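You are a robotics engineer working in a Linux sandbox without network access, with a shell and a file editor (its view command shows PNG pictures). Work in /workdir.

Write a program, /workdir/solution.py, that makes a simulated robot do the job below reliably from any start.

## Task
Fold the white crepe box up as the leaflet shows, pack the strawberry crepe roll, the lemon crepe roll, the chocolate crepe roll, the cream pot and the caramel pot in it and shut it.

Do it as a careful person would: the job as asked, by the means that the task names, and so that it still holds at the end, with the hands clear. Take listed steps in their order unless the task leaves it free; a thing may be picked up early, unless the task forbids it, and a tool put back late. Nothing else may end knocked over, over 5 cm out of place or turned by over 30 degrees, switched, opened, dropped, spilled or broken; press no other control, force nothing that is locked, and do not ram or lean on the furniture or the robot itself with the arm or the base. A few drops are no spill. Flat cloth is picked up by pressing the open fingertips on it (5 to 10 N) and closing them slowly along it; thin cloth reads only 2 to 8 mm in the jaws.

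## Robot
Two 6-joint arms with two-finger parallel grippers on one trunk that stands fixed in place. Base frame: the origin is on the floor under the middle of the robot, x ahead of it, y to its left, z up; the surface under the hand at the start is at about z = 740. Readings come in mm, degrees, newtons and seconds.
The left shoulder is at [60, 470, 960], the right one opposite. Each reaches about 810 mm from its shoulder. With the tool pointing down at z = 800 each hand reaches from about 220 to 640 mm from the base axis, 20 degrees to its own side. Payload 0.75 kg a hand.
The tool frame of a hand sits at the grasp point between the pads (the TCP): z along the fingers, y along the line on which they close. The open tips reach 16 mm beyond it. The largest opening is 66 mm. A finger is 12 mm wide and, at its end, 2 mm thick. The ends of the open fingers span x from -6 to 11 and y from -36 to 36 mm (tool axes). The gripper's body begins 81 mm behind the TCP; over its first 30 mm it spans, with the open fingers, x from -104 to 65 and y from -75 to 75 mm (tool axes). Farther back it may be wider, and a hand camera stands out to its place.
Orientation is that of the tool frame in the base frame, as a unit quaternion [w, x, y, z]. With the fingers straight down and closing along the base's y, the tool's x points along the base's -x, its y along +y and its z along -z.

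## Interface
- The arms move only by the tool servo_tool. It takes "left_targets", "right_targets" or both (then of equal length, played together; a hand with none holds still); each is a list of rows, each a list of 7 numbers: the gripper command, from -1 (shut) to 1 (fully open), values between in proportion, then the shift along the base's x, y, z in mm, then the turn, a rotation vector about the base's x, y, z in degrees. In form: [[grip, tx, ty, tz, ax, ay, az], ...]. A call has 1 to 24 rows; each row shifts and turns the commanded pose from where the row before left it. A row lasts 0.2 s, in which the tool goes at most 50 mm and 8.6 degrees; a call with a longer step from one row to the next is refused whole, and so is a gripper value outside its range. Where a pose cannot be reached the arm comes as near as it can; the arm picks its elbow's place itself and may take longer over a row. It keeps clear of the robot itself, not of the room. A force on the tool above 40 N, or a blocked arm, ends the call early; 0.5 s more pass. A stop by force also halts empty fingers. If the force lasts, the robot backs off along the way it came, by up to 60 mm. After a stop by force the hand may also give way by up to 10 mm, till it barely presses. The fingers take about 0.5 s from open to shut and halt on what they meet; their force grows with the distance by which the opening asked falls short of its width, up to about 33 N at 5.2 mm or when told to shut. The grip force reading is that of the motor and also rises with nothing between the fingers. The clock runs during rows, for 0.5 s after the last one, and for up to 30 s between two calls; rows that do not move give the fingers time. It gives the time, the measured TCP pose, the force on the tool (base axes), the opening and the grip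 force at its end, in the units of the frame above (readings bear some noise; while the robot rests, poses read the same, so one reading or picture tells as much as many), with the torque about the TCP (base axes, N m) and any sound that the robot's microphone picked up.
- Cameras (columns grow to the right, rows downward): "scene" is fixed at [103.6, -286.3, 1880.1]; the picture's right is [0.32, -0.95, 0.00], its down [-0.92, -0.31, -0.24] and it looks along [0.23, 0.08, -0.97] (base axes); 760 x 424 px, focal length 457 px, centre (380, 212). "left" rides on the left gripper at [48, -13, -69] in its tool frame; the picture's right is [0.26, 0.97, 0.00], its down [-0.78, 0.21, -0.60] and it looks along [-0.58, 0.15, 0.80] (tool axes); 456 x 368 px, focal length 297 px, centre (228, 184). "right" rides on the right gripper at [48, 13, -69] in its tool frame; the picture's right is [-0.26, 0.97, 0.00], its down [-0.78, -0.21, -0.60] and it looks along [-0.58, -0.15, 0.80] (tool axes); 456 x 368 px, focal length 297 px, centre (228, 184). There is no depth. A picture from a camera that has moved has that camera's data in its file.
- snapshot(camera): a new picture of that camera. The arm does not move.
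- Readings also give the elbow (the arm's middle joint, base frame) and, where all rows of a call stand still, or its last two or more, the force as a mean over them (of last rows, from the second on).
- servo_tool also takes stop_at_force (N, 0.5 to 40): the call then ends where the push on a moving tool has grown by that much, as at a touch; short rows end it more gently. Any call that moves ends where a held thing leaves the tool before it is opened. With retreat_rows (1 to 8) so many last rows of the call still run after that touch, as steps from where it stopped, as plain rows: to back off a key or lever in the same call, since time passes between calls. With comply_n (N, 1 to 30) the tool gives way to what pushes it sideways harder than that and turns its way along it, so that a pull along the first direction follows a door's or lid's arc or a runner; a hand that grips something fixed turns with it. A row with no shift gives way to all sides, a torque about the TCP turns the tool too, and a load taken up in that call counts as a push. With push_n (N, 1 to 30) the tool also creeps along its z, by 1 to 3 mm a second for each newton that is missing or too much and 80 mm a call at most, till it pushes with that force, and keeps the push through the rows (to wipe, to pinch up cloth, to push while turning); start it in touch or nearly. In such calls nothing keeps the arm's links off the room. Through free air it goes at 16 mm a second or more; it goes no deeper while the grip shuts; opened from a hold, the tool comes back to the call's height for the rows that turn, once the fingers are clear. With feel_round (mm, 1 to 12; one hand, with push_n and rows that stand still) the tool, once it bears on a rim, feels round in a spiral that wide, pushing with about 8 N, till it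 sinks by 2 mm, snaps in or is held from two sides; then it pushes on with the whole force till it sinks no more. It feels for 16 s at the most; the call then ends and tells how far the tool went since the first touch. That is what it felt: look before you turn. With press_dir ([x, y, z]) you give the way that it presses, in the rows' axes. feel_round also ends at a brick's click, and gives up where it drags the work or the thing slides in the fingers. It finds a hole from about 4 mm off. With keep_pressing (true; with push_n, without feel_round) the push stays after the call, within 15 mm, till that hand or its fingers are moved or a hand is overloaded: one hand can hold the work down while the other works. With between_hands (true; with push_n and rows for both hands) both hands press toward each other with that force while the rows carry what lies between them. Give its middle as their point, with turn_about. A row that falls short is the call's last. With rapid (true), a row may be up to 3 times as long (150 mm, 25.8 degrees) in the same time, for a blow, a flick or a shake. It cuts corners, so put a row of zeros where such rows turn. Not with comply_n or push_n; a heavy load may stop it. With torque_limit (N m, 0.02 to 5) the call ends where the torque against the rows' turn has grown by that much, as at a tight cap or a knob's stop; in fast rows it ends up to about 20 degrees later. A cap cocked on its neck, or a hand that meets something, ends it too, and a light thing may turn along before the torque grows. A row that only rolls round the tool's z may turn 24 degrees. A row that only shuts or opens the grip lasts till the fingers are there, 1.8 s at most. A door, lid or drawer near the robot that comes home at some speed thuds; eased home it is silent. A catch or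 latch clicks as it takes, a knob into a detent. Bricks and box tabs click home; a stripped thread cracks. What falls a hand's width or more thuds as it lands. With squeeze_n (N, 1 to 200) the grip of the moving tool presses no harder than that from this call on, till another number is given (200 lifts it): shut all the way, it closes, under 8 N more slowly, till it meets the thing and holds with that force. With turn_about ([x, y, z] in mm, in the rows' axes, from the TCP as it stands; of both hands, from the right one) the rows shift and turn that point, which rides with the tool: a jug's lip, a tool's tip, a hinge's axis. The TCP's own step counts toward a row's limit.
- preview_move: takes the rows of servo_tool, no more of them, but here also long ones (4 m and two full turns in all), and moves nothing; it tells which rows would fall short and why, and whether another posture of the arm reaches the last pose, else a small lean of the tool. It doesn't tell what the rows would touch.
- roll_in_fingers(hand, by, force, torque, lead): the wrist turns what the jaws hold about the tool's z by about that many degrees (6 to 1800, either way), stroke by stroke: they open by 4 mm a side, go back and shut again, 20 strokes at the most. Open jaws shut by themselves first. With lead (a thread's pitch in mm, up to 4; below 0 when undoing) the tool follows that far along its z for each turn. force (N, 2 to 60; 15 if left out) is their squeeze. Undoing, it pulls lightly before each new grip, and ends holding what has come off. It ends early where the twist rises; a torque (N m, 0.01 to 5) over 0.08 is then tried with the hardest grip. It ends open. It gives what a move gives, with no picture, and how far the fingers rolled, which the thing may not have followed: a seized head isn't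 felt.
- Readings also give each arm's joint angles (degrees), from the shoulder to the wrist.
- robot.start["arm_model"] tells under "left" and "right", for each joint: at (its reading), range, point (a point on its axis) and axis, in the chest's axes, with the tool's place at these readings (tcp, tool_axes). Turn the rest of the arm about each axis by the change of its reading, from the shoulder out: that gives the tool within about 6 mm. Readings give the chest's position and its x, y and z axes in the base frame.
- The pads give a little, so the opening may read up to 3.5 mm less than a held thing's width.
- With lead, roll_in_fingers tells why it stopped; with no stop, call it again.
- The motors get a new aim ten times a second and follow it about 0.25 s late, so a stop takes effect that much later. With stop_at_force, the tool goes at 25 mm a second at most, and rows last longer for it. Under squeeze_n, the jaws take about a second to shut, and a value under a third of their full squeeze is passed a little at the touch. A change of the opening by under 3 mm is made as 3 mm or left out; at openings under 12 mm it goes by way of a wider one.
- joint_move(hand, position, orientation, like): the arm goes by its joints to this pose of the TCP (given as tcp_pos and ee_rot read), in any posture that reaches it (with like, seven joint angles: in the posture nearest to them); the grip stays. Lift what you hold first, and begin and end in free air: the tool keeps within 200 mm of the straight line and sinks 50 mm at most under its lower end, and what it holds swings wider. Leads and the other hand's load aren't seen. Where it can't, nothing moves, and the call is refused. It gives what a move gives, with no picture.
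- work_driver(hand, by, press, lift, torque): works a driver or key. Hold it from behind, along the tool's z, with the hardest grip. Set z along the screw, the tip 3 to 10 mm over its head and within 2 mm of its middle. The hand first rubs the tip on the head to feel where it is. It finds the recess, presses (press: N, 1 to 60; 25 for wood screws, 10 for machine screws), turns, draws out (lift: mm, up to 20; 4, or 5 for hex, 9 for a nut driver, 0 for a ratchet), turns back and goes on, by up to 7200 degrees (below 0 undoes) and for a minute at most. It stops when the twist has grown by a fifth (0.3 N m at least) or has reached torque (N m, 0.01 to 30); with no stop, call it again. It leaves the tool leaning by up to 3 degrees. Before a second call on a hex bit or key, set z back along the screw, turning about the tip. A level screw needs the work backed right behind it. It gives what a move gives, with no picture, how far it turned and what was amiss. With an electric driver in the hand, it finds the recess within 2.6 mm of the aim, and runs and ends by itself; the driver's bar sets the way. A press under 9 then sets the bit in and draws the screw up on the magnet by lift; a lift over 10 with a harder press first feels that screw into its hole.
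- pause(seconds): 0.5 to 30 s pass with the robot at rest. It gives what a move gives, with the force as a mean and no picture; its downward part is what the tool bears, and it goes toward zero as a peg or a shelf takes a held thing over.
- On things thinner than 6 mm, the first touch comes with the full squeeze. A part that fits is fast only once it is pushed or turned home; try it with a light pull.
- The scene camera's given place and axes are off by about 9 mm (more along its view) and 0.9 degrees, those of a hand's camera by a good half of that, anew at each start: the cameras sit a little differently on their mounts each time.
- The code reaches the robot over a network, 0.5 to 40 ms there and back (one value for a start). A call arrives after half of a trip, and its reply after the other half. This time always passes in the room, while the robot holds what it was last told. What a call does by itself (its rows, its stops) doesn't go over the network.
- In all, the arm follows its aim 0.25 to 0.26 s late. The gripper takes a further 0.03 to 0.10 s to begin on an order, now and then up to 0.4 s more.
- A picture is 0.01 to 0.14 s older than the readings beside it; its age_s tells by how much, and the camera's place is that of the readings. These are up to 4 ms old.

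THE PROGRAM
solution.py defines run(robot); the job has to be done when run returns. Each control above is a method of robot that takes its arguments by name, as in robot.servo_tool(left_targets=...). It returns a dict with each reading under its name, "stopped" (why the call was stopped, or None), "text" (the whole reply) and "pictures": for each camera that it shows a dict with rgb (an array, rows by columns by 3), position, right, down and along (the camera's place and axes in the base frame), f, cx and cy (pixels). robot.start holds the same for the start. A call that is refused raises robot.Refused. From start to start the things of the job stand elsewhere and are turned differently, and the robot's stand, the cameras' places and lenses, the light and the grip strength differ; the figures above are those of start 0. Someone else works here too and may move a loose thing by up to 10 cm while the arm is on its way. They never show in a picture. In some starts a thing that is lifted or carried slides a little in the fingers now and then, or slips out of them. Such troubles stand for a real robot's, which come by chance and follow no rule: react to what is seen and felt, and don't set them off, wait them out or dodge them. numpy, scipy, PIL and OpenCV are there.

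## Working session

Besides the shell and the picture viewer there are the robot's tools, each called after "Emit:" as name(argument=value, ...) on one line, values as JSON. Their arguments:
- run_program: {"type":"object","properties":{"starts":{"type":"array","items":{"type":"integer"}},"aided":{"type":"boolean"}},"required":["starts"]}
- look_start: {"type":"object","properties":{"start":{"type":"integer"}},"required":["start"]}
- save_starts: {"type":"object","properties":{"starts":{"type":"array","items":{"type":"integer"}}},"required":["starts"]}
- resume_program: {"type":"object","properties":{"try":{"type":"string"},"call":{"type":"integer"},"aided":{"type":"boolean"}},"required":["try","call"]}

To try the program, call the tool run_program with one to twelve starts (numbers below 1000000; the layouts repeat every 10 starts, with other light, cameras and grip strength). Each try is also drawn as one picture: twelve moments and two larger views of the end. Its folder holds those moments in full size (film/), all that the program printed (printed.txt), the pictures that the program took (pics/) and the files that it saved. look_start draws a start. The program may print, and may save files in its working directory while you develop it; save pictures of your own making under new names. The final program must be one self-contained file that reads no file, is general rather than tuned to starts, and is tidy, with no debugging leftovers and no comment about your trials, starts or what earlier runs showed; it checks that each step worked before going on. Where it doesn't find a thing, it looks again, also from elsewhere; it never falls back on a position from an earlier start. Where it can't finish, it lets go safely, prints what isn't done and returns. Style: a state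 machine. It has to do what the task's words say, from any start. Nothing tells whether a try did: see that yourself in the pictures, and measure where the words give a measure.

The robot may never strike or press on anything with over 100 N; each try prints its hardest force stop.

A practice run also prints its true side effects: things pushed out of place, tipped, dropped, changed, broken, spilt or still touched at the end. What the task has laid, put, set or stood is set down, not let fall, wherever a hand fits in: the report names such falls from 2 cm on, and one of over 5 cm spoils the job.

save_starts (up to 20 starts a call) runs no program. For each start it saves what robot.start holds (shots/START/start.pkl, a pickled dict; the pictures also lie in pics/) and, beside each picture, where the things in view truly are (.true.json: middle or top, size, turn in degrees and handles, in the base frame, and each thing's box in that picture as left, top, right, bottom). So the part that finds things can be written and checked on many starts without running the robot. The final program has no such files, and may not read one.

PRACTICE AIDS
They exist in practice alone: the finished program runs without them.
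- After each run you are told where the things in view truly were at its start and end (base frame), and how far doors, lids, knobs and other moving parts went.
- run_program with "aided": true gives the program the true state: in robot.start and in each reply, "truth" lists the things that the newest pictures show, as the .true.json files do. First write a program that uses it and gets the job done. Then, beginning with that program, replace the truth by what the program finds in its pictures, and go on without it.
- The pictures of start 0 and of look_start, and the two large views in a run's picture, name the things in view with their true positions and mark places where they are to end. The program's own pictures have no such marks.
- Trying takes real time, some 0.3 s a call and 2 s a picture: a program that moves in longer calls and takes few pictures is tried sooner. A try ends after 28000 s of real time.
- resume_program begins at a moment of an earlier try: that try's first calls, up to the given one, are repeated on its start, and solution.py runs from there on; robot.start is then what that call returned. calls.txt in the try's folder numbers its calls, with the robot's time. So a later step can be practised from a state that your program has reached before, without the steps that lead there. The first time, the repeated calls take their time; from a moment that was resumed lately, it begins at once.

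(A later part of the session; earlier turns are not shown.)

```bash
cd /workdir; cat src/g_fold.py
```

```text
# ----------------------------------------------------------------------------------- folding

def lasting(bend):
    """The fold that a fresh crease keeps after it has been bent this far."""
    return max(0.0, .58 * (bend - 15.5))


def spring(bend, kept=0.0):
    """The moment, in N mm, with which a wall's crease resists at this bend."""
    return 6 * max(0.0, bend - max(kept, lasting(bend)))


LANE = 45.0         # how far beyond the box's middle the front wall is worked on
FRONT = ['front', 'rim', 'inner']
LATCHED = {'front': 90, 'rim': 86, 'inner': 93}
HOOKED = {'front': 90, 'rim': 72, 'inner': 107}
FRONT_STATES = [HOOKED] + [{'front': front, 'rim': rim, 'inner': inner} for front in range(30, 67, 3)
                            for rim, inner in ((0, 65), (0, 75), (25, 76), (42, 73))]


class Folder(Packer):
    """The ways of folding one crease."""

    def flip_for(self, arm, ways):
        """Which finger (+1 or -1) to use so that the arm reaches ways(finger) with the least wrist roll."""
        rolls = {}
        for flip in (1, -1):
            joints = [arm.reach(target) for target in ways(flip)]
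            if all(q is not None for q in joints):
                rolls[flip] = max(abs(q[5]) for q in joints)
        if not rolls:
            raise Trouble('the box is out of reach')
        return min(rolls, key=rolls.get)

    def bear_down(self, arm, target, most=32):
        """Land on a Way and press on it as hard as the force limit allows.  Gives its height error."""
        self.robot.move({arm: target._replace(push=-13 * EZ)}, speed=2.5)
        more = np.sqrt(max(0, most ** 2 - norm(arm.force[:2]) ** 2)) - arm.force[2]
        self.robot.move({arm: [target._replace(push=-np.clip(13 + share * more, 13, 30) * EZ) for share in (.5, 1)]})
        return arm.pose().p[2] - target.p[2]

    def press_harder(self, arm, most=36):
        """Add to a downward push till the force reading is this high."""
        for _ in range(3):
            more = np.sqrt(max(0, most ** 2 - norm(arm.force[:2]) ** 2)) - arm.force[2]
            if more > 1.5:
                change = arm.lag(arm.aim, -.7 * min(more, 12) * EZ) - arm.lag(arm.aim, ZERO)
                self.robot.play({arm: [(arm.aim + change * share, arm.grip, arm.push) for share in (.5, 1, 1)]})

    def pinch(self, arm, name, along):
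        """Raise a low panel: one fingertip holds its crease down, the other takes its edge round."""
        robot, low, roll = self.robot, self.box[name] < 13, 50
        start = self.box[name] if self.box[name] > 6 else 0
        flat = self.box.hinge(name, 0)
        span, rise = np.array([flat.out, flat.up]) @ (self.box.lip(name, start) - flat.origin)
        foot, top = -min(5 if name == 'inner' else 10, OPEN - 5 - span), CARD / 2 - 1
        wide, hover, push = min(OPEN, span - foot + 7), 1.1 if low else 6, -23 * EZ - 2 * flat.out
        tilt = atan2(CARD - hover, wide)

        def at(flip, lean, opening=wide, height=0.0, grip=None, push=None):
            flat = self.box.hinge(name, 0)
            place = flat.origin + flat.axis * along + flat.out * foot + flat.up * (top + height)
            axes = turn(flat.axis * (lean - tilt)) @ tool_axes(-flat.up, flat.out * flip)
            return way(place, axes, finger_tip(-flip, opening), opening if grip is None else grip, push)

        def close(lean, opening):
            """Shut the fingers on the edge.  Gives their opening and where the inner one has come to stand."""
            robot.move({arm: at(flip, lean, opening, grip=span - 5, push=push)}, speed=1.3, hold=4, squeeze_n=11)
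            self.note(arm, name, 'squeezed %.1f %.1f' % (arm.place(finger_tip(-flip, arm.opening))[2], arm.place(finger_tip(flip, arm.opening))[2]))
            if arm.opening < span - 3.5:
                raise Slipped('the fingers have missed the edge')
            return arm.opening, (arm.place(finger_tip(-flip, arm.opening)) - self.box.hinge(name, 0).origin) @ flat.out

        def rolled(lean, share=1.0):
            inset = max(0, held + 1 - span)
            opening = held - inset * (1 - cos(lean)) - inset * sin(lean) * (rise + inset * sin(lean) / 2) / span
            return at(flip, lean, opening, grip=min(span, opening) - 5, push=push * share)

        flip = self.flip_for(arm, lambda flip: [at(flip, 0), at(flip, roll), at(flip, 0, height=90)])
        above = lambda: at(flip, 0, height=70 + rise / 2)
        if norm(arm.aimed().p - above().p) > 30:
            robot.swing({arm: above()})
            self.look(arm)
        robot.move({arm: at(flip, 0, height=9)}, speed=15)
        robot.settle(arm)
        self.unsure = [between(name, max(0, start - 6), .6 * start + 50)]
        if low:
            # Rock the hand from one fingertip to the other, to feel the tilt at which both are down.
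            robot.move({arm: at(flip, 2.5, push=-18 * EZ)}, speed=2.5)
            inner = arm.place(finger_tip(-flip, wide))[2]
            robot.move({arm: at(flip, -2.5, height=2, push=-18 * EZ)}, spin=2)
            tilt = min(4.5, atan2(inner - arm.place(finger_tip(flip, wide))[2] - hover, wide))
            robot.move({arm: at(flip, 0, height=3)})
        top += self.bear_down(arm, at(flip, 0), 29)
        self.note(arm, name, 'landed %.1f %.1f' % (arm.place(finger_tip(-flip, wide))[2], arm.place(finger_tip(flip, wide))[2]))
        lean = 0
        try:
            held, foot = close(0, span - foot)
            if low:
                # Let the outer fingertip down onto the table beside the edge, to grip as far down as can be.
                robot.move({arm: at(flip, -2, held, .8, held - 1, -20 * EZ)}, hold=2)
                held, foot = close(-1, held)
            lean = 20
            robot.move({arm: [rolled(step) for step in np.r_[np.arange(2.5, roll, 5), roll]]}, spin=8.3, holding=True)
            self.note(arm, name, 'rolled')
            lean = max(0, lasting(start + roll) - start)
            robot.move({arm: [rolled(step, .5) for step in np.linspace(roll, lean, 8)[1:]]}, holding=True)
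        except Slipped:
            pass
        robot.move({arm: at(flip, lean, arm.opening, 3, arm.grip)})
        robot.move({arm: at(flip, lean, arm.opening, 6, wide)}, hold=1, squeeze_n=200)
        robot.move({arm: [at(flip, lean / 2, height=14), above()]}, speed=18)
        self.look(arm)

    def crease(self, arm, name, along, bend, seconds):
        """Take a raised panel by its faces, bend it well over and hold it there."""
        robot, start = self.robot, self.box[name]
        press = -EZ * (.6 if name == 'inner' else 1)
        depth = min(self.box.lip(name, start)[2] - TABLE - 2, self.box.lip(name, 90)[2] - TABLE - 22)

        def at(flip, angle, height=0.0, wide=0.0, grip=None, push=None):
            flat = self.box.hinge(name, 0)
            axes = turn(flat.axis * max(0, angle - 90)) @ tool_axes(-flat.up, flat.out * flip)
            edge = self.box.lip(name, angle) + flat.axis * along + flat.up * height
            slant = min(angle, 90)
            opening = (depth * cos(slant) + CARD) / sin(slant)
            return way(edge, axes, finger_tip(flip, opening) - EZ * depth, opening + wide if grip is None else grip, push)

        flip = self.flip_for(arm, lambda flip: [at(flip, start), at(flip, bend), at(flip, start, 90)])
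        robot.swing({arm: at(flip, start, 85, 16)})
        self.look(arm)
        robot.move({arm: at(flip, start, 25, 16)}, speed=15)
        robot.settle(arm)
        robot.move({arm: at(flip, start, 1, 16)}, speed=6)
        half, self.unsure = max(start, 45), [between(name, start - 8, 105)]
        robot.move({arm: [at(flip, angle, 0, -7, push=8 * press) for angle in np.linspace(start, half, 5)]}, squeeze_n=18)
        robot.move({arm: [at(flip, angle, 0, -7, push=8 * press) for angle in np.linspace(half, 90, 9)]}, hold=1, squeeze_n=200)
        self.note(arm, name, 'closed')
        over = np.linspace(90, bend, 13)
        robot.move({arm: [at(flip, angle, grip=0, push=np.interp(angle, (90, bend), (8, 15)) * press) for angle in over[1:]]})
        self.note(arm, name, 'bent')
        robot.wait(seconds)
        self.note(arm, name, 'held')
        if arm.opening > .8:
            self.unsure = [between(name, 58 if name == 'inner' else 74, 92)]
        robot.move({arm: [at(flip, angle, grip=0, push=5 * press) for angle in over[-2::-1]]})
        robot.move({arm: at(flip, 90, grip=36)}, hold=2)
        robot.move({arm: at(flip, 90, 80, grip=36)})
        self.look(arm)

    def hem(self, arm, name, along, bend, seconds=0):
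        """Fold a raised panel nearly flat: one fingertip holds the card inside it, the other finger closes over it."""
        robot, start = self.robot, self.box[name]
        flat = self.box.hinge(name, 0)
        plane = np.array([flat.out, flat.up])
        lip = lambda angle: plane @ (self.box.lip(name, angle) - flat.origin)
        inset = min(OPEN - 5 - lip(start)[0], max(18, (4 - lip(bend) @ vec(cos(50), sin(50))) / cos(50)))
        foot = vec(-inset, CARD / 2 - 1)
        bend = next(angle for angle in np.arange(bend, 90, -1) if (lip(angle) - foot) @ vec(cos(50), sin(50)) > 3)

        def at(flip, angle, height=0.0, wide=0.0, push=None):
            flat = self.box.hinge(name, 0)
            lean = np.interp(angle, (max(start, 60), 140), (0, 50))
            closing, rising = vec(cos(lean), sin(lean)), vec(-sin(lean), cos(lean))
            face = lip(angle) - np.linspace(0, 40, 41)[:, None] * vec(cos(angle), sin(angle)) - foot
            opening = max(face[face @ rising >= 0] @ closing)
            axes = turn(flat.axis * lean) @ tool_axes(-flat.up, flat.out * flip)
            place = flat.origin + flat.axis * along + flat.out * foot[0] + flat.up * (foot[1] + height)
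            opening = min(OPEN, opening + wide)
            return way(place, axes, finger_tip(-flip, opening), opening, push)

        flip = self.flip_for(arm, lambda flip: [at(flip, start), at(flip, bend), at(flip, start, 90)])
        robot.swing({arm: at(flip, start, 100, 12)})
        self.look(arm)
        robot.move({arm: at(flip, start, 9, 12)}, speed=15)
        robot.settle(arm)
        robot.move({arm: at(flip, start, 0, 12, -13 * EZ)}, speed=2.5)
        self.unsure = [between(name, start - 8, 115)]
        self.note(arm, name, 'landed inset %d bend %d' % (inset, bend))
        robot.move({arm: [at(flip, angle, 0, -2.5, -16 * EZ) for angle in np.arange(start, bend, 4)]}, squeeze_n=20)
        robot.move({arm: at(flip, bend, 0, -3, -16 * EZ)}, hold=3)
        self.note(arm, name, 'flat')
        if seconds:
            robot.wait(seconds)
        robot.move({arm: [at(flip, angle, 0, 2, -8 * EZ) for angle in np.linspace(bend, 75, 12)]}, squeeze_n=200)
        robot.move({arm: [at(flip, 75, 4, 12), at(flip, 75, 100, 12)]}, speed=18)
        self.look(arm)

    def fold_ears(self, side, bend=160):
        """Take both ears of a side wall by their faces and bend each well in, while the other holds the box."""
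        robot, ears = self.robot, {self.left: ('front ear', side), self.right: ('back ear', side)}
        starts, tilt = {arm: self.box[name] for arm, name in ears.items()}, 15 if side == NEAR else 2

        def at(arm, angle, height=0.0, grip=None):
            box = self.box.folded({('side', side): 90})
            hinge = box.hinge(ears[arm], angle)
            axes = tool_axes(hinge.out * sin(tilt) - EZ * cos(tilt), side * np.cross(hinge.out, EZ))
            return way(hinge.origin + hinge.out * 45 + EZ * (8 + height), axes, grip=grip)

        robot.swing({arm: at(arm, starts[arm], 60, 50) for arm in ears})
        self.look(*ears)
        robot.move({arm: at(arm, starts[arm]) for arm in ears}, speed=15)
        robot.settle(*ears)
        self.unsure = [between(name, 0, 104) for name in ears.values()]
        robot.move({arm: at(arm, starts[arm], grip=0) for arm in ears}, hold=3, squeeze_n=200)
        for arm, name in ears.items():
            robot.move({arm: [at(arm, angle) for angle in np.linspace(starts[arm], bend, 21)[1:]]}, spin=8, hold=4)
            self.note(arm, name, 'bent')
            robot.move({arm: [at(arm, angle) for angle in np.linspace(bend, 86, 11)[1:]]}, spin=8)
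        robot.move({arm: at(arm, 86, grip=30) for arm in ears}, hold=2)
        robot.move({arm: at(arm, 86, 65) for arm in ears}, speed=18)
        self.look(*ears)

    def hold_base(self):
        """Pin the base down with the right hand's fingertips.  Gives the Way that keeps it so."""
        arm, up = self.right, self.box.axes
        axes = up @ leaning(arm, 0, 33, EY)
        at = lambda height: way(self.box.at(LANE, -20, CARD + height), axes, grip=0)
        self.robot.swing({arm: at(90)})
        self.robot.move({arm: at(9)}, speed=15)
        self.robot.settle(arm)
        self.bear_down(arm, at(-1))
        arm.aim, arm.sense = arm.read + arm.offset, np.zeros(6)
        return arm.aimed()

    def with_brace(self, pin, force, path, **options):
        """Move the left hand, while the right one keeps the box from sliding with it."""
        outward = self.box.axes[:, 1]
        braces = [pin._replace(push=-force * EZ - .7 * outward * (step.push @ outward)) for step in path]
        self.robot.move({self.left: path, self.right: braces}, **options)

    def roll_front(self, pin):
        """Get a left fingertip under the front wall and stand the wall up against the ears."""
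        robot, box, arm = self.robot, self.box, self.left
        outward = box.axes[:, 1]

        def along(angle):
            return outward * cos(angle) + EZ * sin(angle)

        def lower_tip(place, lean, opening=OPEN, grip=OPEN, push=ZERO):
            return way(place, tool_axes(-along(90 - lean), outward), finger_tip(1, opening), grip, push)

        def on_wall(angle, radius, proud):
            return box.at(LANE, 106.5, CARD / 2) + along(angle) * radius + along(angle - 90) * proud

        play = partial(self.with_brace, pin, 27)
        robot.swing({arm: lower_tip(on_wall(box['front'], 72, 6) + along(45) * 85, 45)})
        self.look(arm)
        if box['front'] < 22:
            start, self.unsure = box['front'], [between('front', 0, 50)]
            robot.move({arm: lower_tip(on_wall(start, 70, -7), 45)}, speed=15)
            robot.settle(arm)
            play([lower_tip(on_wall(start, radius, 1), 45, push=-3 * EZ) for radius in (66, 57)], speed=3)
            self.note(arm, FRONT, 'under')
            lift = lambda angle, kept: lower_tip(on_wall(angle, 55.5, .3), 45, push=along(angle + 115) * spring(angle, kept) / 50)
            play([lift(angle, 0) for angle in np.arange(start + 5, 76, 5)])
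            self.note(arm, FRONT, 'lifted')
            play([lift(angle, 34) for angle in np.arange(69, 38, -6)] + [lower_tip(on_wall(30, 72, 6), 50)], speed=8)
            self.look(arm)
            if box['front'] < 22:
                raise Trouble('the front wall has not come up')
        kept, self.unsure = box['front'], [FRONT_STATES]
        play([lower_tip(on_wall(kept, radius, 7), 52) for radius in (68, 43)], speed=8)
        robot.settle(arm)
        self.note(arm, FRONT, 'in')
        press = lambda angle: along(angle + 95) * spring(angle, kept) / 44
        play([lower_tip(on_wall(angle, 43, 1.6), np.interp(angle, (50, 90), (52, 42)), push=press(angle))
              for angle in np.linspace(kept, 90, 16)[1:]])
        self.note(arm, FRONT, 'up')

    def fork(self, pin):
        """Straddle the front wall and draw the inner wall down over the ears, where it hooks."""
        robot, box, arm = self.robot, self.box, self.left
        outward = box.axes[:, 1]
        start = min(box['rim'] + box['inner'], 116)

        def at(total, slack=0.0, down=7.0):
            rim = np.interp(total, (start, 135, 180), (min(box['rim'], 42), 10, 58))
            inner = box.folded({'front': 90, 'rim': rim, 'inner': total - rim}).point('inner', LANE, 166.3 + 40, -CARD / 2)
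            outer = box.at(LANE, 106.5 + CARD / 2, min(45, inner[2] - TABLE))
            opening, closing = min(OPEN, norm(outer - inner) + slack), unit(outer - inner)
            push = -outward * np.interp(total, (70, 100, 120), (4, 1.5, 0)) - EZ * np.interp(total, (start, start + 35), (1, down))
            along = box.axes @ turn(EY * np.interp(total, (125, 175), (0, 21))) @ -EZ
            return way(outer, tool_axes(along - closing * (closing @ along), closing), finger_tip(1, opening), opening, push)

        play, self.unsure = partial(self.with_brace, pin, 22), [FRONT_STATES]
        if box['front'] > 80:
            over = at(180, 28, 0)
            robot.swing({arm: over._replace(p=over.p + 80 * EZ)})
            play([over], speed=10)
        else:
            play([at(start, 14)], speed=4)
            for a, b in ((start, 120), (120, 150), (150, 175)):
                play([at(total) for total in np.linspace(a, b, 9)], speed=4, spin=3)
                self.note(arm, FRONT, 'fork %d' % b)
        play([at(180, down=2)._replace(grip=0)], hold=6, squeeze_n=12)
        self.note(arm, FRONT, 'shut')

    def seat_tabs(self, clicks):
        """Press on the rim, while the left fingers stroke the inner wall down, till both tabs click into their slots."""
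        robot, box, arm, left = self.robot, self.box, self.right, self.left
        axes, fork = box.axes @ leaning(arm, 0, 62, EY), left.aimed()
        at = lambda back, height: way(box.at(-62, 101 - back, 60 + height), axes, TIP - vec(0, 8.5, 20), grip=0)
        self.rise(arm, by=50)
        robot.move({arm: [at(60, 30), at(0, 12)]}, speed=20)
        robot.settle(arm)
        self.note(arm, FRONT, 'above %.1f' % left.opening)
        self.bear_down(arm, at(0, -2), most=33)
        for opening in (0, 0, 0, 14):
            self.press_harder(arm, 35)
            stroke = fork.p * vec(1, 1, 0) + EZ * max(left.pose().p[2] - 7, TABLE + 26)
            robot.move({left: Way(stroke, fork.R, opening, -16 * EZ * (opening == 0))}, speed=1.5, hold=8)
            self.note(arm, FRONT, 'pressed %.1f %s %.1f' % (left.opening, left.force, left.place()[2]))
            if robot.clicks > clicks + 1:
                break
        robot.set_grip(left, 40, 4, squeeze_n=200)
        robot.move({arm: [at(0, 10), at(30, 40), at(130, 70)], left: [Way(fork.p + EZ * up, fork.R) for up in (20, 50, 80)]})
```

```bash
cd /workdir; cat src/h_lid.py src/j_job.py; cat tmp/full.py; cat dev/harness.py
```

```text
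# --------------------------------------------------------------------------------------- lid

LID_HINGE, LID_LENGTH = -159.8, 202.8
LID_STATES = [{'back': back, 'lid': lid} for back in (*range(4, 85, 5), 88) for lid in range(2, 96, 7) if abs(back - lid) < 40]


def share(total, lever):
    """How the back wall's and the lid's creases share a bend, under a push this far up the lid."""
    lids = np.linspace(0, 90, 181)
    backs = np.minimum(90, (1 + 53.3 * cos(lids) / lever) * (lids + 21.4) - 21.4)
    backs = np.minimum(backs, 2.5 * lids)
    lid = np.interp(total, backs + lids, lids)
    return {'back': total - lid, 'lid': lid}


class Closer(Folder):
    """Raising and shutting the lid."""

    def hold_rim(self):
        """Pin the box down by the top of its front wall, with the left hand out of the lid's way."""
        arm = self.left
        at = lambda height: way(self.box.at(0, 104.5, 57.5 + height), self.box.axes @ leaning(arm, 0, 42, EY), grip=0)
        self.robot.swing({arm: at(70)})
        self.look(arm)
        self.robot.move({arm: at(10)}, speed=15)
        self.robot.settle(arm)
        self.bear_down(arm, at(0), most=26)
        self.note(arm, [], 'rim')

    def lift_lid(self, total=74):
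        """Take the lid up by a wing, so that it stays clear of the table."""
        robot, arm, wing = self.robot, self.right, ('wing', NEAR)

        def at(angle, back=0.0, grip=None):
            box = self.box.folded(share(angle, 135))
            hinge, ahead = box.hinge(wing), box.hinge('lid').out
            axes = tool_axes(-hinge.out * cos(35) - ahead * sin(35), -hinge.up)
            return way(hinge.origin + ahead * 35 + hinge.out * 24 - axes[:, 2] * back, axes, grip=grip)

        start = self.box['back'] + self.box['lid']
        robot.swing({arm: at(start, 80, 40)})
        self.look(arm)
        robot.move({arm: at(start, 0, 40)}, speed=15)
        robot.settle(arm)
        robot.move({arm: at(start, grip=0)}, hold=5, squeeze_n=8)
        self.note(arm, LID, 'gripped')
        self.unsure = [[{'back': back, 'lid': lid} for back in range(0, 25, 3) for lid in range(0, 19, 3)]]
        for a, b in ((start, 30), (30, 55), (55, total)):
            robot.move({arm: [at(angle) for angle in np.linspace(a, b, 7)[1:]]}, holding=True)
            self.note(arm, LID, 'lifted %d' % b)
        kept = {name: lasting(bend) for name, bend in share(total, 135).items()}
        rest = sum(kept.values())
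        robot.move({arm: [at(angle) for angle in np.linspace(total, rest, 12)[1:]]}, holding=True)
        robot.move({arm: at(rest, grip=40)}, hold=1, squeeze_n=200)
        robot.move({arm: at(rest, 80)})
        self.box = self.box.folded(kept)
        self.note(arm, LID, 'let go')

    def push_lid(self, total=150):
        """Push the lid over from behind, low down so that the back wall leads and the wings go in."""
        robot, arm = self.robot, self.right
        start = self.box['back'] + self.box['lid']

        def at(angle, off=0.0):
            lever = np.interp(angle, (50, 65, 80, 95), (188, 135, 90, 60))
            box = self.box.folded(share(angle, lever) if angle > start else {})
            axes = box.axes @ leaning(arm, 0, np.interp(angle, (90, 150), (55, 40)), EY)
            return way(box.point('lid', -20, LID_HINGE - lever, -CARD / 2 - 1 - off), axes, grip=0)

        under = at(start, 18)
        outside = under._replace(p=under.p - 70 * self.box.axes[:, 1] + 20 * EZ)
        robot.swing({arm: outside._replace(p=outside.p + 110 * EZ)})
        robot.move({arm: [outside, under]}, speed=18)
        robot.settle(arm)
        self.note(arm, LID, 'under')
        self.unsure = [LID_STATES]
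        for a, b in ((start + 5, max(start + 10, 95)), (max(start + 10, 95), 135), (135, total)):
            robot.move({arm: [at(angle) for angle in np.linspace(a, b, 9)]}, speed=12)
            self.note(arm, LID, 'pushed %d' % b)
        self.box['back'], self.box['lid'] = 90, total - 90

    def brace_back(self):
        """Stand one right fingertip on the table, with the other behind the top of the back wall."""
        robot, arm, box = self.robot, self.right, self.box
        axes = box.axes @ leaning(arm, 0, 45, EY)
        at = lambda off, height: way(box.at(-20, -113.5 - off, 45 + height), axes, finger_tip(1, 62), 62)
        now = arm.aimed()
        robot.move({arm: [now._replace(p=now.p - now.R[:, 2] * 45), at(25, 60), at(3, 10)]}, speed=18)
        robot.settle(arm)
        self.bear_down(arm, at(0, 0), most=26)
        self.note(arm, LID, 'braced')

    def tuck_flap(self):
        """With one left finger on the lid and one on its flap, steer the flap in behind the front wall."""
        robot, arm = self.robot, self.left
        ahead = self.box.axes[:, 1]

        def at(total, flap, radius, height=0.0, push=ZERO):
            box = self.box.folded({'back': 87, 'lid': total - 87, 'flap': flap})
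            top = box.point('lid', 0, LID_HINGE - 175, -CARD / 2)
            face = box.point('flap', 0, LID_HINGE - LID_LENGTH - radius, -CARD / 2)
            closing, opening = unit(face - top), norm(face - top)
            return way(top + EZ * height, tool_axes(-EZ + closing * closing[2], closing), finger_tip(-1, opening), opening, push)

        start = min(self.box['flap'], 60) - 12
        now = arm.aimed()
        robot.move({arm: [now._replace(p=now.p + 10 * EZ), now._replace(p=now.p + 70 * ahead + 40 * EZ),
                          at(163, start, 34, 110)._replace(p=at(163, start, 34, 110).p + 40 * ahead), at(163, start, 34, 75)]})
        robot.settle(arm)
        self.note(arm, LID, 'over')
        robot.move({arm: at(163, start, 34)}, speed=10)
        self.note(arm, LID, 'on')
        self.brace_back()
        for a, b in ((start, 80), (80, 112)):
            robot.move({arm: [at(163, flap, np.interp(flap, (start, 112), (34, 28)), push=-ahead * max(0, flap - 60) / 14)
                              for flap in np.linspace(a, b, 7)[1:]]}, speed=4, spin=3)
            self.note(arm, LID, 'flap %d' % b)
        robot.move({arm: [at(total, 110, 28, push=-3.5 * ahead) for total in np.linspace(163, 171.5, 5)[1:]]}, speed=5)
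        self.note(arm, LID, 'down')
        robot.move({arm: [at(171.5, flap, 28) for flap in np.linspace(110, 45, 8)[1:]]}, speed=5)
        self.note(arm, LID, 'released')
        robot.move({arm: [at(total, 25, 30, push=-4 * EZ) for total in (173, 176, 178)]}, speed=5)
        self.note(arm, LID, 'pressed')
        robot.move({arm: at(180, 25, 30, push=-8 * EZ)}, speed=2.5, hold=2)
        self.note(arm, LID, 'home')
        self.rise(arm, self.right, by=50)
        self.note(arm, LID, 'off')


LID = ['back', 'lid', 'flap', ('wing', NEAR), ('wing', FAR)]
# --------------------------------------------------------------------------------------- job

class Job(Closer):
    """The state machine.  Each state does one piece of work, checks it and names the next state."""

    clicks = 0          # the clicks that were heard before the front wall went up
    interrupted = None  # the state to go back to after a recovery

    def survey(self):
        self.choose_rests()
        self.park()
        scene = self.find_blank()
        if cos(self.box.pose[5]) < 0:
            self.robot.mirror()
            self.choose_rests()
            scene = self.find_blank()
        self.box.pose[5] = wrap(self.box.pose[5])
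        self.calibrate(scene)
        return 'make_room'

    def make_room(self):
        self.clear_way(list(WORK_POSES))
        return 'far_side'

    def raise_wall(self, name, pose, along, bend, seconds, enough):
        """Take a wall one stage further up.  Gives whether it stands."""
        if self.box[name] < enough:
            self.shift_box(pose, 22 if self.box[name] > 5 else 14)
            if self.box[name] < 27:
                self.pinch(self.left, name, along)
            else:
                self.crease(self.left, name, along, bend, seconds)
        return self.box[name] >= enough

    def far_side(self):
        return 'near_side' if self.raise_wall(('side', FAR), 'far', -72, 141, 20, 72) else 'far_side'

    def near_side(self):
        return 'inner_wall' if self.raise_wall(('side', NEAR), 'near', 72, 142, 20, 72) else 'near_side'

    def inner_wall(self):
        return 'ears' if self.raise_wall('inner', 'near', -18, 140, 2, 55) else 'inner_wall'

    def ears(self):
        for side in (NEAR, FAR):
            if min(self.box[name, side] for name in ('front ear', 'back ear')) < 65:
                self.shift_box('front')
                self.fold_ears(side)
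                return 'ears'
        return 'front_wall'

    def front_wall(self):
        if self.box['front'] < 80:
            self.clicks = self.robot.clicks
        if self.robot.clicks == self.clicks:
            self.shift_box('front')
            pin = self.hold_base()
            if self.box['front'] < 80:
                self.roll_front(pin)
            self.fork(pin)
            self.seat_tabs(self.clicks)
        self.park()
        if self.robot.clicks > self.clicks:
            self.box = self.box.folded({(name, side): 89 for name in ('side', 'front ear') for side in (NEAR, FAR)})
            self.unsure = [[LATCHED] + FRONT_STATES[1:]]
        self.look()
        if self.robot.clicks == self.clicks or self.box['front'] < 80:
            raise Trouble('the front wall has not latched')
        return 'lid_edges'

    def lid_edges(self):
        for name, along, bend, enough in ((('wing', NEAR), -30, 170, 87), (('wing', FAR), 30, 170, 87), ('flap', 0, 125, 55)):
            if self.box[name] < enough:
                self.shift_box('lid', 22 if self.box['wing', NEAR] > 5 else 14)
                self.park(self.left)
                if self.box[name] < 30:
                    self.pinch(self.right, name, along)
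                else:
                    self.hem(self.right, name, along, bend)
                return 'lid_edges'
        return 'packing'

    def packing(self):
        self.take_stock()
        for item in self.items:
            if not self.in_box(item):
                self.pack(item)
                return 'packing'
        return 'lid_up'

    def lid_up(self):
        if self.box['back'] + self.box['lid'] > 11:
            return 'lid_over'
        self.shift_box('lid', 22)
        self.hold_rim()
        self.lift_lid()
        self.park(self.right)
        self.look()
        return 'lid_up'

    def lid_over(self):
        if self.left.pose().p[2] > TABLE + 100:
            self.hold_rim()
        self.push_lid()
        self.tuck_flap()
        self.park()
        self.robot.wait(5)
        self.box = self.box.folded({'back': 88, 'lid': 93, 'flap': 86})
        self.look()
        if self.box['back'] + self.box['lid'] < 172:
            raise Trouble('the lid has not stayed shut')
        return 'done'

    def recover(self):
        self.let_go()
        self.park()
        if self.interrupted != 'survey':
            try:
                self.look()
            except Trouble:
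                self.robot.swing({arm: Way(vec(330, 170 * arm.side, 980), DOWN) for arm in self.robot.arms})
                self.look(*self.robot.arms)
        return self.interrupted

    def run(self, state='survey'):
        visits, troubles = Counter(), Counter()
        while state != 'done' and visits[state] < 40 and troubles[state] < 7:
            visits[state] += 1
            self.setbacks = troubles[state]
            try:
                state = self.step(state)
            except Trouble as trouble:
                print(f'{state}: {trouble}')
                troubles[state] += 1
                if state != 'recover':
                    state, self.interrupted = 'recover', state
        if state != 'done':
            with suppress(Trouble):
                self.let_go()
                self.park()
            print(f'Not done: stopped at {state}.')

    def step(self, state):
        return getattr(self, state)()
import sys; sys.path.insert(0,'/workdir/dev')
from harness import *
@experiment
def run(robot):
    j=Job(Link(robot)); j.run(); final(j)
from core import *
import core,os,traceback,re
SHORT={'box':'base','front wall':'front','back wall':'back','lid':'lid','lid flap':'flap','inner wall':'inner'}
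class Link:
    def __init__(s,robot): s.r=robot; s.n=0; s.start=robot.start; s.truth={}; s.fresh=set(); s.when=-1; s.note(robot.start)
    def note(s,rep):
        if 'truth' in rep:
            new={t['name'].replace('white crepe box ','').replace('white crepe ',''):t for t in rep['truth']}; s.truth.update(new)
            s.fresh=set(new)|(s.fresh if rep.get('t')==s.when else set()); s.when=rep.get('t')
        s.last=rep
        extra=[l for l in rep.get('text','').split('\n') if l and not l.startswith(('t:','left_','right_','chest','left joints','right joints','truth','picture','Picture','stops so far'))]
        return extra
    def __getattr__(s,name):
        f=getattr(s.r,name)
        def g(**kw):
            rep=f(**kw); s.n+=1; extra=s.note(rep)
            if extra and name!='snapshot': print('!!',s.n,[e[:160] for e in extra])
            return rep
        return g
def tname(name,mirrored=False):
    if isinstance(name,str): return {'front':'front wall','rim':'wall top','inner':'inner wall','back':'back wall','flap':'lid flap'}.get(name,name)
    return ('right ' if (name[1]==NEAR)!=mirrored else 'left ')+{'wing':'lid wing'}.get(name[0],name[0])
def sname(n): return n if isinstance(n,str) else ''.join(w[0] for w in n[0].split())+('N' if n[1]<0 else 'F')
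def true(job,name):
    T=job.robot.link.truth; k=tname(name,job.robot.mirrored)
    return T.get(k,{}).get('now',np.nan)
def report(job,tag=''):
    L=job.robot.link; b=job.box; T=L.truth.get('box',{})
    s=' '.join(f'{sname(n)}={b[n]:.0f}/{true(job,n):.0f}' for n in NAMES[1:] if abs(b[n])>1 or abs(true(job,n))>1)
    print(f'[{L.n} t{job.robot.time:.0f}]',tag,'box',b.pose[[0,1,5]],T.get('centre'),T.get('yaw'),T.get('tilt') or '',s)
def felt(arm):
    q=arm.aim; d=q+arm.lag(q,arm.bearable(q,arm.push))-(arm.read+arm.offset)-arm.lag(q,ZERO)
    A=np.column_stack([arm.lag(q,e)-arm.lag(q,ZERO) for e in np.eye(3)]); w=1/(PLAY+.05)
    return np.linalg.lstsq(A*w[:,None],d*w,rcond=None)[0]
def show(job,arm,tag='',point=TIP,*names):
    a=arm.aimed(); print(f'[{job.robot.link.n}]',tag,arm.name[0],'at',arm.place(point),'err',arm.place(point)-a.p-a.R@point,'F',arm.force,'ex',felt(arm),'op',arm.opening,*[f'{sname(n)}={true(job,n)}' for n in names])
def save(job,name):
    L=job.robot.link; job.robot.link=None; pickle.dump((L.n,L.truth,job),open(f'st_{name}.pkl','wb')); job.robot.link=L; print('SAVED',name,'call',L.n)
def restore(robot,run,name):
    n,truth,job=pickle.load(open(f'/workdir/runs/{run}/st_{name}.pkl','rb')); L=Link(robot); L.n=n; L.truth={**truth,**L.truth}; job.robot.link=L
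    if isinstance(job.unsure,dict): job.unsure=[]
    for it in job.items: it.__dict__.setdefault('berth',None)
    job.__class__=core.Job; job.robot.__dict__.setdefault("clicks",0)
    return job
def adopt(robot,run,name,call):
    job=restore(robot,run,name); r=job.robot; r.link.n=call; r.take(robot.start)
    for a in r.arms: r.restart(a); a.sense[:]=0; a.grip=a.opening
    T=r.link.truth; b=job.box
    for n in NAMES[1:]:
        if np.isfinite(true(job,n)): b[n]=true(job,n)
    c=T['box']['centre']; b.pose[:2]=c[0],c[1]*r.flip()[1]; b.pose[5]=wrap((T['box']['yaw']+180)*r.flip()[1]+(180 if r.mirrored else 0))
    return job
def truebox(job):
    r=job.robot; T=r.link.truth; b=job.box.folded({})
    for n in NAMES[1:]:
        if np.isfinite(true(job,n)): b[n]=true(job,n)
    c=T['box']['centre']; b.pose[:2]=c[0],c[1]*r.flip()[1]; b.pose[5]=wrap((T['box']['yaw']+180)*r.flip()[1]+(180 if r.mirrored else 0))
    return b
def verbose(job):
    def note(arm,name,tag):
        _note(job,arm,name,tag); T=job.robot.link.truth['box']; print('       box',T.get('centre'),T.get('tilt'),T.get('yaw'))
    Cell.note=lambda self,*a: note(*a)
ASSIST=[False]; CAP=[1900]
_update=Cell.update
def update(self,views):
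    k=dict(unsure=list(self.unsure)); prior=self.box.folded({}); L=self.robot.link; n=L.n; T=L.truth; err=None
    try: _update(self,views)
    except Trouble as e: err=e
    if 'box' in T: pickle.dump(dict(views=[slim(v) for v in views],prior=prior,args=k,truth=truebox(self),post=self.box.folded({}),fresh=L.fresh),open(f'look_{n:04d}.pkl','wb'))
    sheet([draw(v,self.box) for v in views],len(views),f'look_{n:04d}.jpg')
    report(self,'look '+' '.join('%s%.2f'%((v.arm.name if v.arm else 's')[0],v.agreement(self.box)) for v in views))
    if err: raise err
    if 'box' in T:
        t=truebox(self)
        for nm in NAMES[1:]:
            if tname(nm,self.robot.mirrored) in L.fresh and abs(t[nm]-self.box[nm])>8:
                print('ASSIST',sname(nm),round(self.box[nm]),t[nm])
                if ASSIST[0]: self.box[nm]=t[nm]
    return views
Cell.update=update
def slim(v):
    import copy
    v=copy.copy(v); v.tints=None; v.arm=copy.deepcopy(v.arm); v.error=v.arm.mount if v.arm else v.error.copy(); return v
def fat(v):
    v.tints=tint_image(v.rgb); v.slack[:]=0; v.width=1.7 if v.arm else 1.0; v.update()
    if not hasattr(v,'clear'):
        grid=np.dstack(np.meshgrid(*(np.arange(3,size+3,6) for size in v.size))); ends=v.eye+1300*v.rays(grid.reshape(-1,2))
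        c=hidden(v.blocks,v.eye,ends,9)
        if v.arm: c|=hidden(v.own,v.eye,ends,3.5)
        v.clear=~c.reshape(grid.shape[:2])
    return v
_step=core.Job.step
def step(self,state):
    L=self.robot.link; self.state=state; CUR[0]=self
    keep=(self.chart,self.bare,self.overhead,self.clutter); self.chart=self.bare=self.overhead=self.clutter=None
    self.robot.link=None; pickle.dump((L.n,L.truth,self),open(f'st_{L.n}.pkl','wb')); self.robot.link=L
    self.chart,self.bare,self.overhead,self.clutter=keep
    print(f'== {state} call {L.n} t {self.robot.time:.0f} cpu {time.process_time():.0f}')
    if self.robot.time>CAP[0] and state not in ('lid_up','lid_over'): print('Not done: cap'); return 'done'
    try: return _step(self,state)
    except Trouble as e:
        print('TROUBLE',L.n,' < '.join(f.name for f in traceback.extract_tb(e.__traceback__)[:1:-1])); report(self); raise
core.Job.step=step
_find=Chart.find; _init=Chart.__init__; CUR=[None]
def init(s,view,*a): _init(s,view,*a); s.view=view; s.grey=a[0]
def find(s,item,least,*a):
    f=_find(s,item,least,*a); j=CUR[0]
    if j is None: return f
    L=j.robot.link; t=L.truth.get(item.name); v=s.view
    c=np.array(t['centre'])*j.robot.flip() if t else None
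    if v.arm or f is None or c is None or norm((f[0]-c)[:2])>15:
        print(f'[{L.n}] find',item.name[:5],'by',v.arm.name if v.arm else 'scene','%.2f'%s.score,None if f is None or c is None else (f[0]-c)[:2],'' if item.name in L.fresh else 'stale',c)
    if v.arm or f is None: pickle.dump(dict(view=slim(v),grey=s.grey,item=item.name,truth=t,flip=j.robot.flip(),middle=s.points[s.points.shape[0]//2,s.points.shape[1]//2],half=s.points.shape[0]//2*s.step,pad=v.arm.place(PAD) if v.arm else None),open(f'find_{L.n:04d}.pkl','wb'))
    return f
Chart.find=find; Chart.__init__=init
def resume(robot,run,call):
    j=restore(robot,run,call); j.run(j.state); final(j)
def final(j):
    L=j.robot.link; j.robot.picture('scene'); report(j,'END')
    print('ITEMS',[(k.split()[0],t['centre'],t.get('tilt')) for k,t in L.truth.items() if k.endswith(('roll','pot'))])
def startno(): return int(re.search(r'start(\d+)',os.getcwd()).group(1))
def experiment(f):
    def run(robot):
        out=sys.stdout; sys.stdout=open('log.txt','w',buffering=1)
        try: f(robot)
        except Exception:
            print(traceback.format_exc()[-900:]); print('ABORTED',file=out)
        sys.stdout=out
    return run
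def _note(self,arm,name,tag): show(self,arm,tag,TIP,*(name if isinstance(name,list) else [name]))
Cell.note=_note
Job=core.Job
```

```bash
cd /workdir; ls runs/003_start7/pics | head -20; cat tmp/sum.sh; cat dev/core.py dev/load.py; cat dev/dry.py | head -80
```

```text
000_left.json
000_left.png
000_right.json
000_right.png
000_scene.json
000_scene.png
002_scene.json
002_scene.png
004_left.json
004_left.png
006_left.json
006_left.png
009_left.json
009_left.png
011_left.json
011_left.png
013_left.json
013_left.png
#!/bin/bash
# summary of the newest run (or run $1)
N=${1:-$(ls -d /workdir/runs/* | xargs -n1 basename | cut -d_ -f1 | sort -n | tail -1)}
for R in /workdir/runs/${N}_*; do echo "## $(basename $R)"; python3 - $R <<'P'
import sys,re,itertools
L=open(sys.argv[1]+'/log.txt').read().split('\n')
st=[l.split() for l in L if l.startswith('== ')]
print(' '.join(f'{k}x{len(g)}@{g[0][3]}' for k,g in ((k,list(g)) for k,g in itertools.groupby(st,key=lambda s:s[1]))))
for i,l in enumerate(L):
    if l.startswith('TROUBLE'): print('  ',l[8:70],'|',L[i+2][:110])
    if l.startswith(('Not done','Traceback')) or 'Error' in l: print('  ',l[:150])
    if '] END' in l: print('  ',l[:260])
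A=[l[7:] for l in L if l.startswith('ASSIST')]
if A: print('   assist',len(A),'; '.join(A)[:200])
P
done
import sys; sys.path.insert(0,'/workdir/dev')
import load as _l; _l.load(globals())
import pickle,time
np.set_printoptions(precision=1,suppress=True,linewidth=200)
def draw(view,box,scale=1):
    im=cv2.resize(view.rgb[:,:,::-1],None,fx=scale,fy=scale,interpolation=cv2.INTER_CUBIC if scale>1 else cv2.INTER_AREA)
    for u in view.outline(box).pixels: cv2.circle(im,tuple(np.round((u+.5)*scale*4-2).astype(int)),3,(0,0,255),-1,cv2.LINE_AA,2)
    return im
def sheet(ims,cols,path='/workdir/tmp/m1.png'):
    h=max(i.shape[0] for i in ims);w=max(i.shape[1] for i in ims); M=np.zeros(((len(ims)+cols-1)//cols*h,cols*w,3),np.uint8)
    for k,i in enumerate(ims): r,c=divmod(k,cols); M[r*h:r*h+i.shape[0],c*w:c*w+i.shape[1]]=i
    cv2.imwrite(path,M)
class Fake:
    def __init__(s,start): s.start=start; s.pictures=start['pictures']
    def snapshot(s,camera): return {'pictures':s.pictures}
def cloud(parts):
    out=[]
    for solid,o,A in parts:
        c=solid.corners; P=np.vstack([c]+[(c[i]*(1-t)+c[k]*t)[None] for i in range(len(c)) for k in range(i) for t in (.25,.5,.75)])
        out.append(P@A.T+o)
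    return np.vstack(out)
def gap(pa,pb):
    ca,cb=cloud(pa),cloud(pb)
    return min(min(s.distance((cb-o)@A).min() for s,o,A in pa),min(s.distance((ca-o)@A).min() for s,o,A in pb))
import glob,os
def source():
    return '\n\n'.join(open(f).read() for f in sorted(glob.glob('/workdir/src/[a-z]_*.py')))
def load(ns):
    for f in sorted(glob.glob('/workdir/src/[a-z]_*.py')): exec(compile(open(f).read(),f,'exec'),ns)
import sys; sys.path.insert(0,'/workdir/dev')
from core import *
import core
class Dry(Robot):
    def __init__(s,link):
        s.mirrored=False; s.left,s.right=s.arms=Arm('left'),Arm('right'); s.clicks=0; s.time=0; s.gap=(999,0); s.q3=999; s.hook=None; s.watch=False
        for a in s.arms:
            a.read=a.aim=a.reach(Way(vec(250,600*a.side,1020),turn(34*a.side*EZ)@DOWN)); a.order=a.chain(a.aim)[:2]; a.rest=a.aimed()
    def play(s,steps,holding=False,**o):
        n=max(map(len,steps.values())); s.time+=n*.2+.5*(n//24+1)
        for i in range(n):
            for a,p in steps.items():
                q,g,push=p[min(i,len(p)-1)]
                if np.abs(q-a.aim).max()>40: print('  JUMP',a.name,(q-a.aim).round(),sys._getframe(2).f_code.co_name)
                a.read=a.aim=q; a.grip=g; a.opening=max(g,3) if not 40<g<49 else g+5; a.push=push; s.q3=min(s.q3,q[2])
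            if s.watch and (i%3==0 or i==n-1) and norm(s.left.pose().p-s.right.pose().p)<300:
                s.gap=min(s.gap,(round(gap(s.left.solids(),s.right.solids())),sys._getframe(2).f_code.co_name))
    def wait(s,t): s.time+=t; s.clicks+=1
    def settle(s,*a,**k): s.time+=.7
core.Robot=Dry
LAST=[None]; _j=Arm.joints
def _joints(s,p,R): LAST[0]=_j(s,p,R); return LAST[0]
Arm.joints=_joints
Cell.variant=None
Folder.variant=lambda s,low:(5,12,16,5)
Cell.look=lambda s,*a: None
def job(x,y,yaw,angles):
    j=Job(None); j.box=Box(x,y,yaw).folded(angles); return j
def trial(label,pose,angles,f,within=14,watch=True):
    bad=[]; x,y=WORK_POSES[pose]; info=''; q3=999
    for k,(dx,dy,yaw) in enumerate([(0,0,0)]+[(within*cos(a),within*sin(a),s*min(5,within/3)) for a in range(0,360,45) for s in (-1,1)]):
        j=job(x+dx,y+dy,yaw,angles); j.robot.watch=watch and k==0
        try: f(j)
        except Trouble as e: bad.append('(%d,%d,%d)'%(dx,dy,yaw)); why=str(e)+str(LAST[0] if LAST[0] is None else LAST[0].round())
        if k==0: info='t=%.0f gap %s q3 %.0f'%(j.robot.time,j.robot.gap,j.robot.q3)
    print(label,info,'FAIL '+' '.join(bad)+' '+why if bad else '')
S=lambda a,**k:{**{('side',s):a for s in(NEAR,FAR)},**k}
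E=lambda a:{(n,s):a for n in('front ear','back ear') for s in(NEAR,FAR)}
UP={**S(88),**E(85),'front':90,'rim':81,'inner':98}
W={**UP,('wing',NEAR):92,('wing',FAR):92,'flap':66}
if __name__=='__main__':
    trial('sF pinch','far',{},lambda j:j.pinch(j.left,('side',FAR),-72))
    trial('sF pinch2','far',{('side',FAR):21},lambda j:j.pinch(j.left,('side',FAR),-72),22)
    trial('sF crease','far',{('side',FAR):34},lambda j:j.crease(j.left,('side',FAR),-72,141,20),22)
    trial('sN pinch','near',{},lambda j:j.pinch(j.left,('side',NEAR),72))
    trial('sN crease','near',{('side',NEAR):34},lambda j:j.crease(j.left,('side',NEAR),72,142,20),22)
    trial('inner pinch','near',S(84),lambda j:j.pinch(j.left,'inner',-18))
    trial('inner crease','near',S(84,inner=30),lambda j:j.crease(j.left,'inner',-18,140,2),22)
    for sd in (NEAR,FAR): trial('ears %d'%sd,'front',S(78,inner=70),lambda j:j.fold_ears(sd))
    def front(j): h=j.hold_base(); j.roll_front(h); j.fork(h); j.seat_tabs(0); j.park()
    def hooked(j): h=j.hold_base(); j.fork(h); j.seat_tabs(0); j.park()
    trial('hooked','front',{**S(88),**E(86),**HOOKED},hooked,14)
    trial('drag','front',{},lambda j:j.drag(j.work_pose('far')),40)
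    trial('drag2','front',UP,lambda j:j.drag(j.work_pose('lid')),20)
    trial('front','front',{**S(84,inner=70,front=36),**E(84)},front,20)
    for n,al in ((('wing',NEAR),-30),(('wing',FAR),30),('flap',0)):
        trial(f'{n} pinch','lid',UP,lambda j:j.pinch(j.right,n,al),22)
        trial(f'{n} hem','lid',{**UP,n:35},lambda j:j.hem(j.right,n,al,125 if n=='flap' else 170),22)
    trial('lift','lid',W,lambda j:(j.hold_rim(),j.lift_lid()),22)
    trial('shut','lid',{**W,'back':10,'lid':6},lambda j:(j.hold_rim(),j.push_lid(),j.tuck_flap(),j.park()),22)
    trial('reshut','lid',{**W,'back':45,'lid':45},lambda j:(j.hold_rim(),j.push_lid(),j.tuck_flap(),j.park()),22)
```

View /workdir/runs/003_start7/pics/006_left.png

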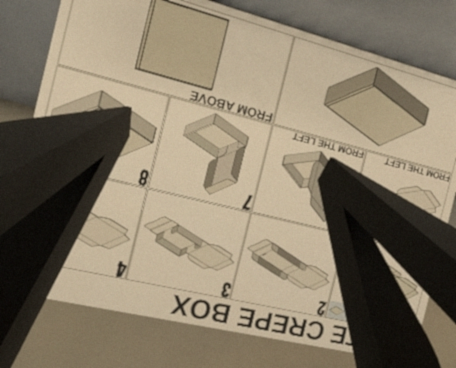

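```bash
cd /workdir; python3 - <<'E'
import cv2,numpy as np
ims=[cv2.resize(cv2.rotate(cv2.imread(f'runs/003_start7/pics/{n}_left.png'),cv2.ROTATE_180),None,fx=1.7,fy=1.7,interpolation=cv2.INTER_CUBIC) for n in ('004','009','011','013')]
cv2.imwrite('tmp/m1.png',np.vstack([np.hstack(ims[:2]),np.hstack(ims[2:])]))
E
```

```text
(no output)
```

View /workdir/tmp/m1.png

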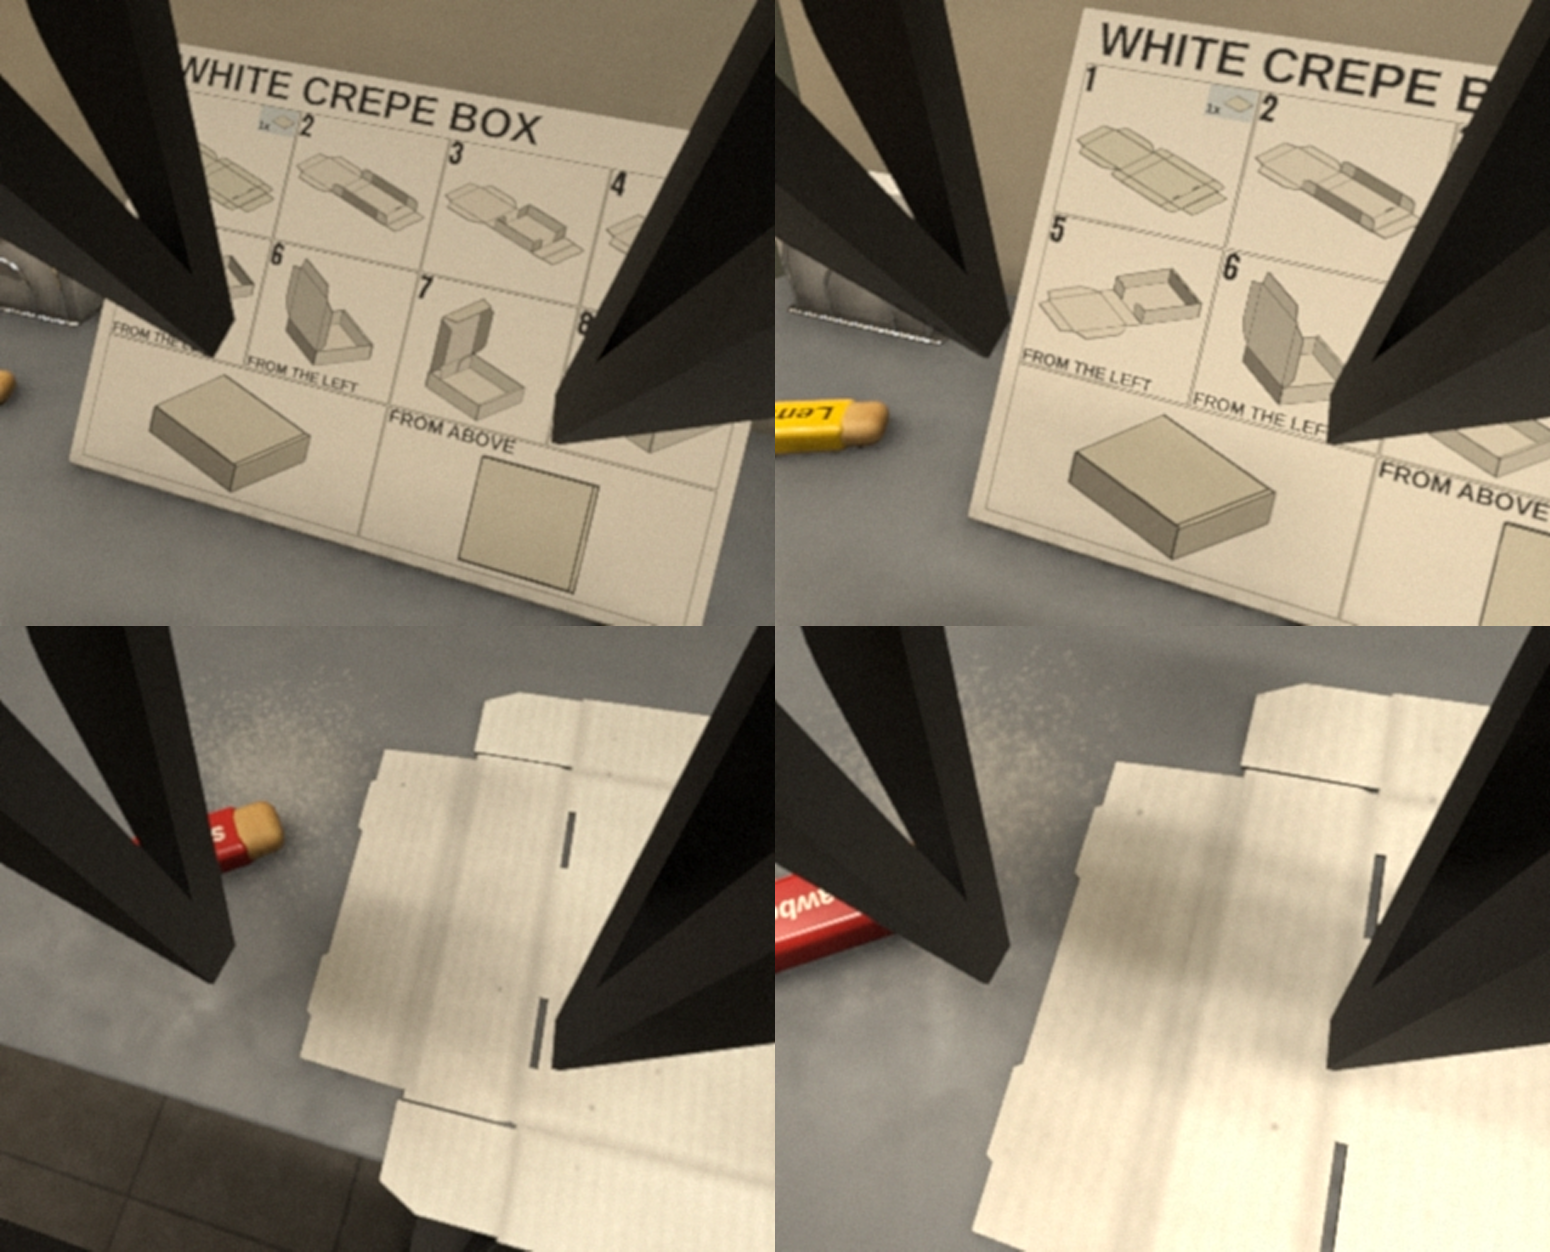

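```bash
cd /workdir; grep -h '^!!' runs/10[0-9]_*/log.txt | sed 's/^!! [0-9]* //' | sed 's/[0-9.]\+/N/g' | sort | uniq -c | sort -rn | head -30; grep -h 'reach' runs/108_*/log.txt | head -20
```

```text
    156 ['stopped in row N (left hand): the held thing left the tool; the commanded pose is now the measured one']
     91 ['stopped in row N (right hand): the held thing left the tool; the commanded pose is now the measured one']
     15 ['stopped in row N (right hand): the force on the tool passed its limit at N N (the readings are from after the stop); the commanded pose is now the measured one']
     15 ['heard: click, click']
      9 ['stopped in row N (left hand): the force on the tool passed its limit at N N (the readings are from after the stop); the commanded pose is now the measured one']
      1 ['stopped in row N (right hand): the force on the tool passed its limit at N N (the readings are from after the stop); the commanded pose is now the measured on']
      1 ['stopped in row N (left hand): the force on the tool passed its limit at N N (the readings are from after the stop) (hand on the other arm); the commanded pose ']
      1 ['stopped (right hand): the force on the tool passed its limit at N N (the readings are from after the stop); the commanded pose is now the measured one']
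      1 ['left hand out of reach, approached as far as the arm can: row N (row N: the arm would meet the other arm; short by N mm and N degrees)']
      1 ["left hand out of reach, approached as far as the arm can: row N (row N: the arm can't take that pose from this posture; short by N mm and N degrees)"]
!! 381 ["left hand out of reach, approached as far as the arm can: row 1 (row 1: the arm can't take that pose from this posture; short by 0.0 mm and 3.0 degrees)"]
front_wall: the move was stopped: out of reach
!! 387 ['left hand out of reach, approached as far as the arm can: row 4 (row 4: the arm would meet the other arm; short by 4.0 mm and 1.0 degrees)']
recover: the move was stopped: out of reach
packing: the left arm does not reach [335. 555. 789.]
packing: the left arm does not reach [335. 555. 789.]
packing: the left arm does not reach [335. 555. 789.]
packing: the left arm does not reach [335. 555. 789.]
packing: the left arm does not reach [337. 557. 789.]
packing: the left arm does not reach [337. 557. 789.]
packing: the left arm does not reach [337. 557. 789.]
packing: the right arm does not reach [ 492. -557.  832.]
packing: the right arm does not reach [ 396. -500.  887.]
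lid_over: the left arm does not reach [512.  63. 969.]
lid_over: the left arm does not reach [507.  60. 969.]
lid_over: the left arm does not reach [515.  42. 969.]
```

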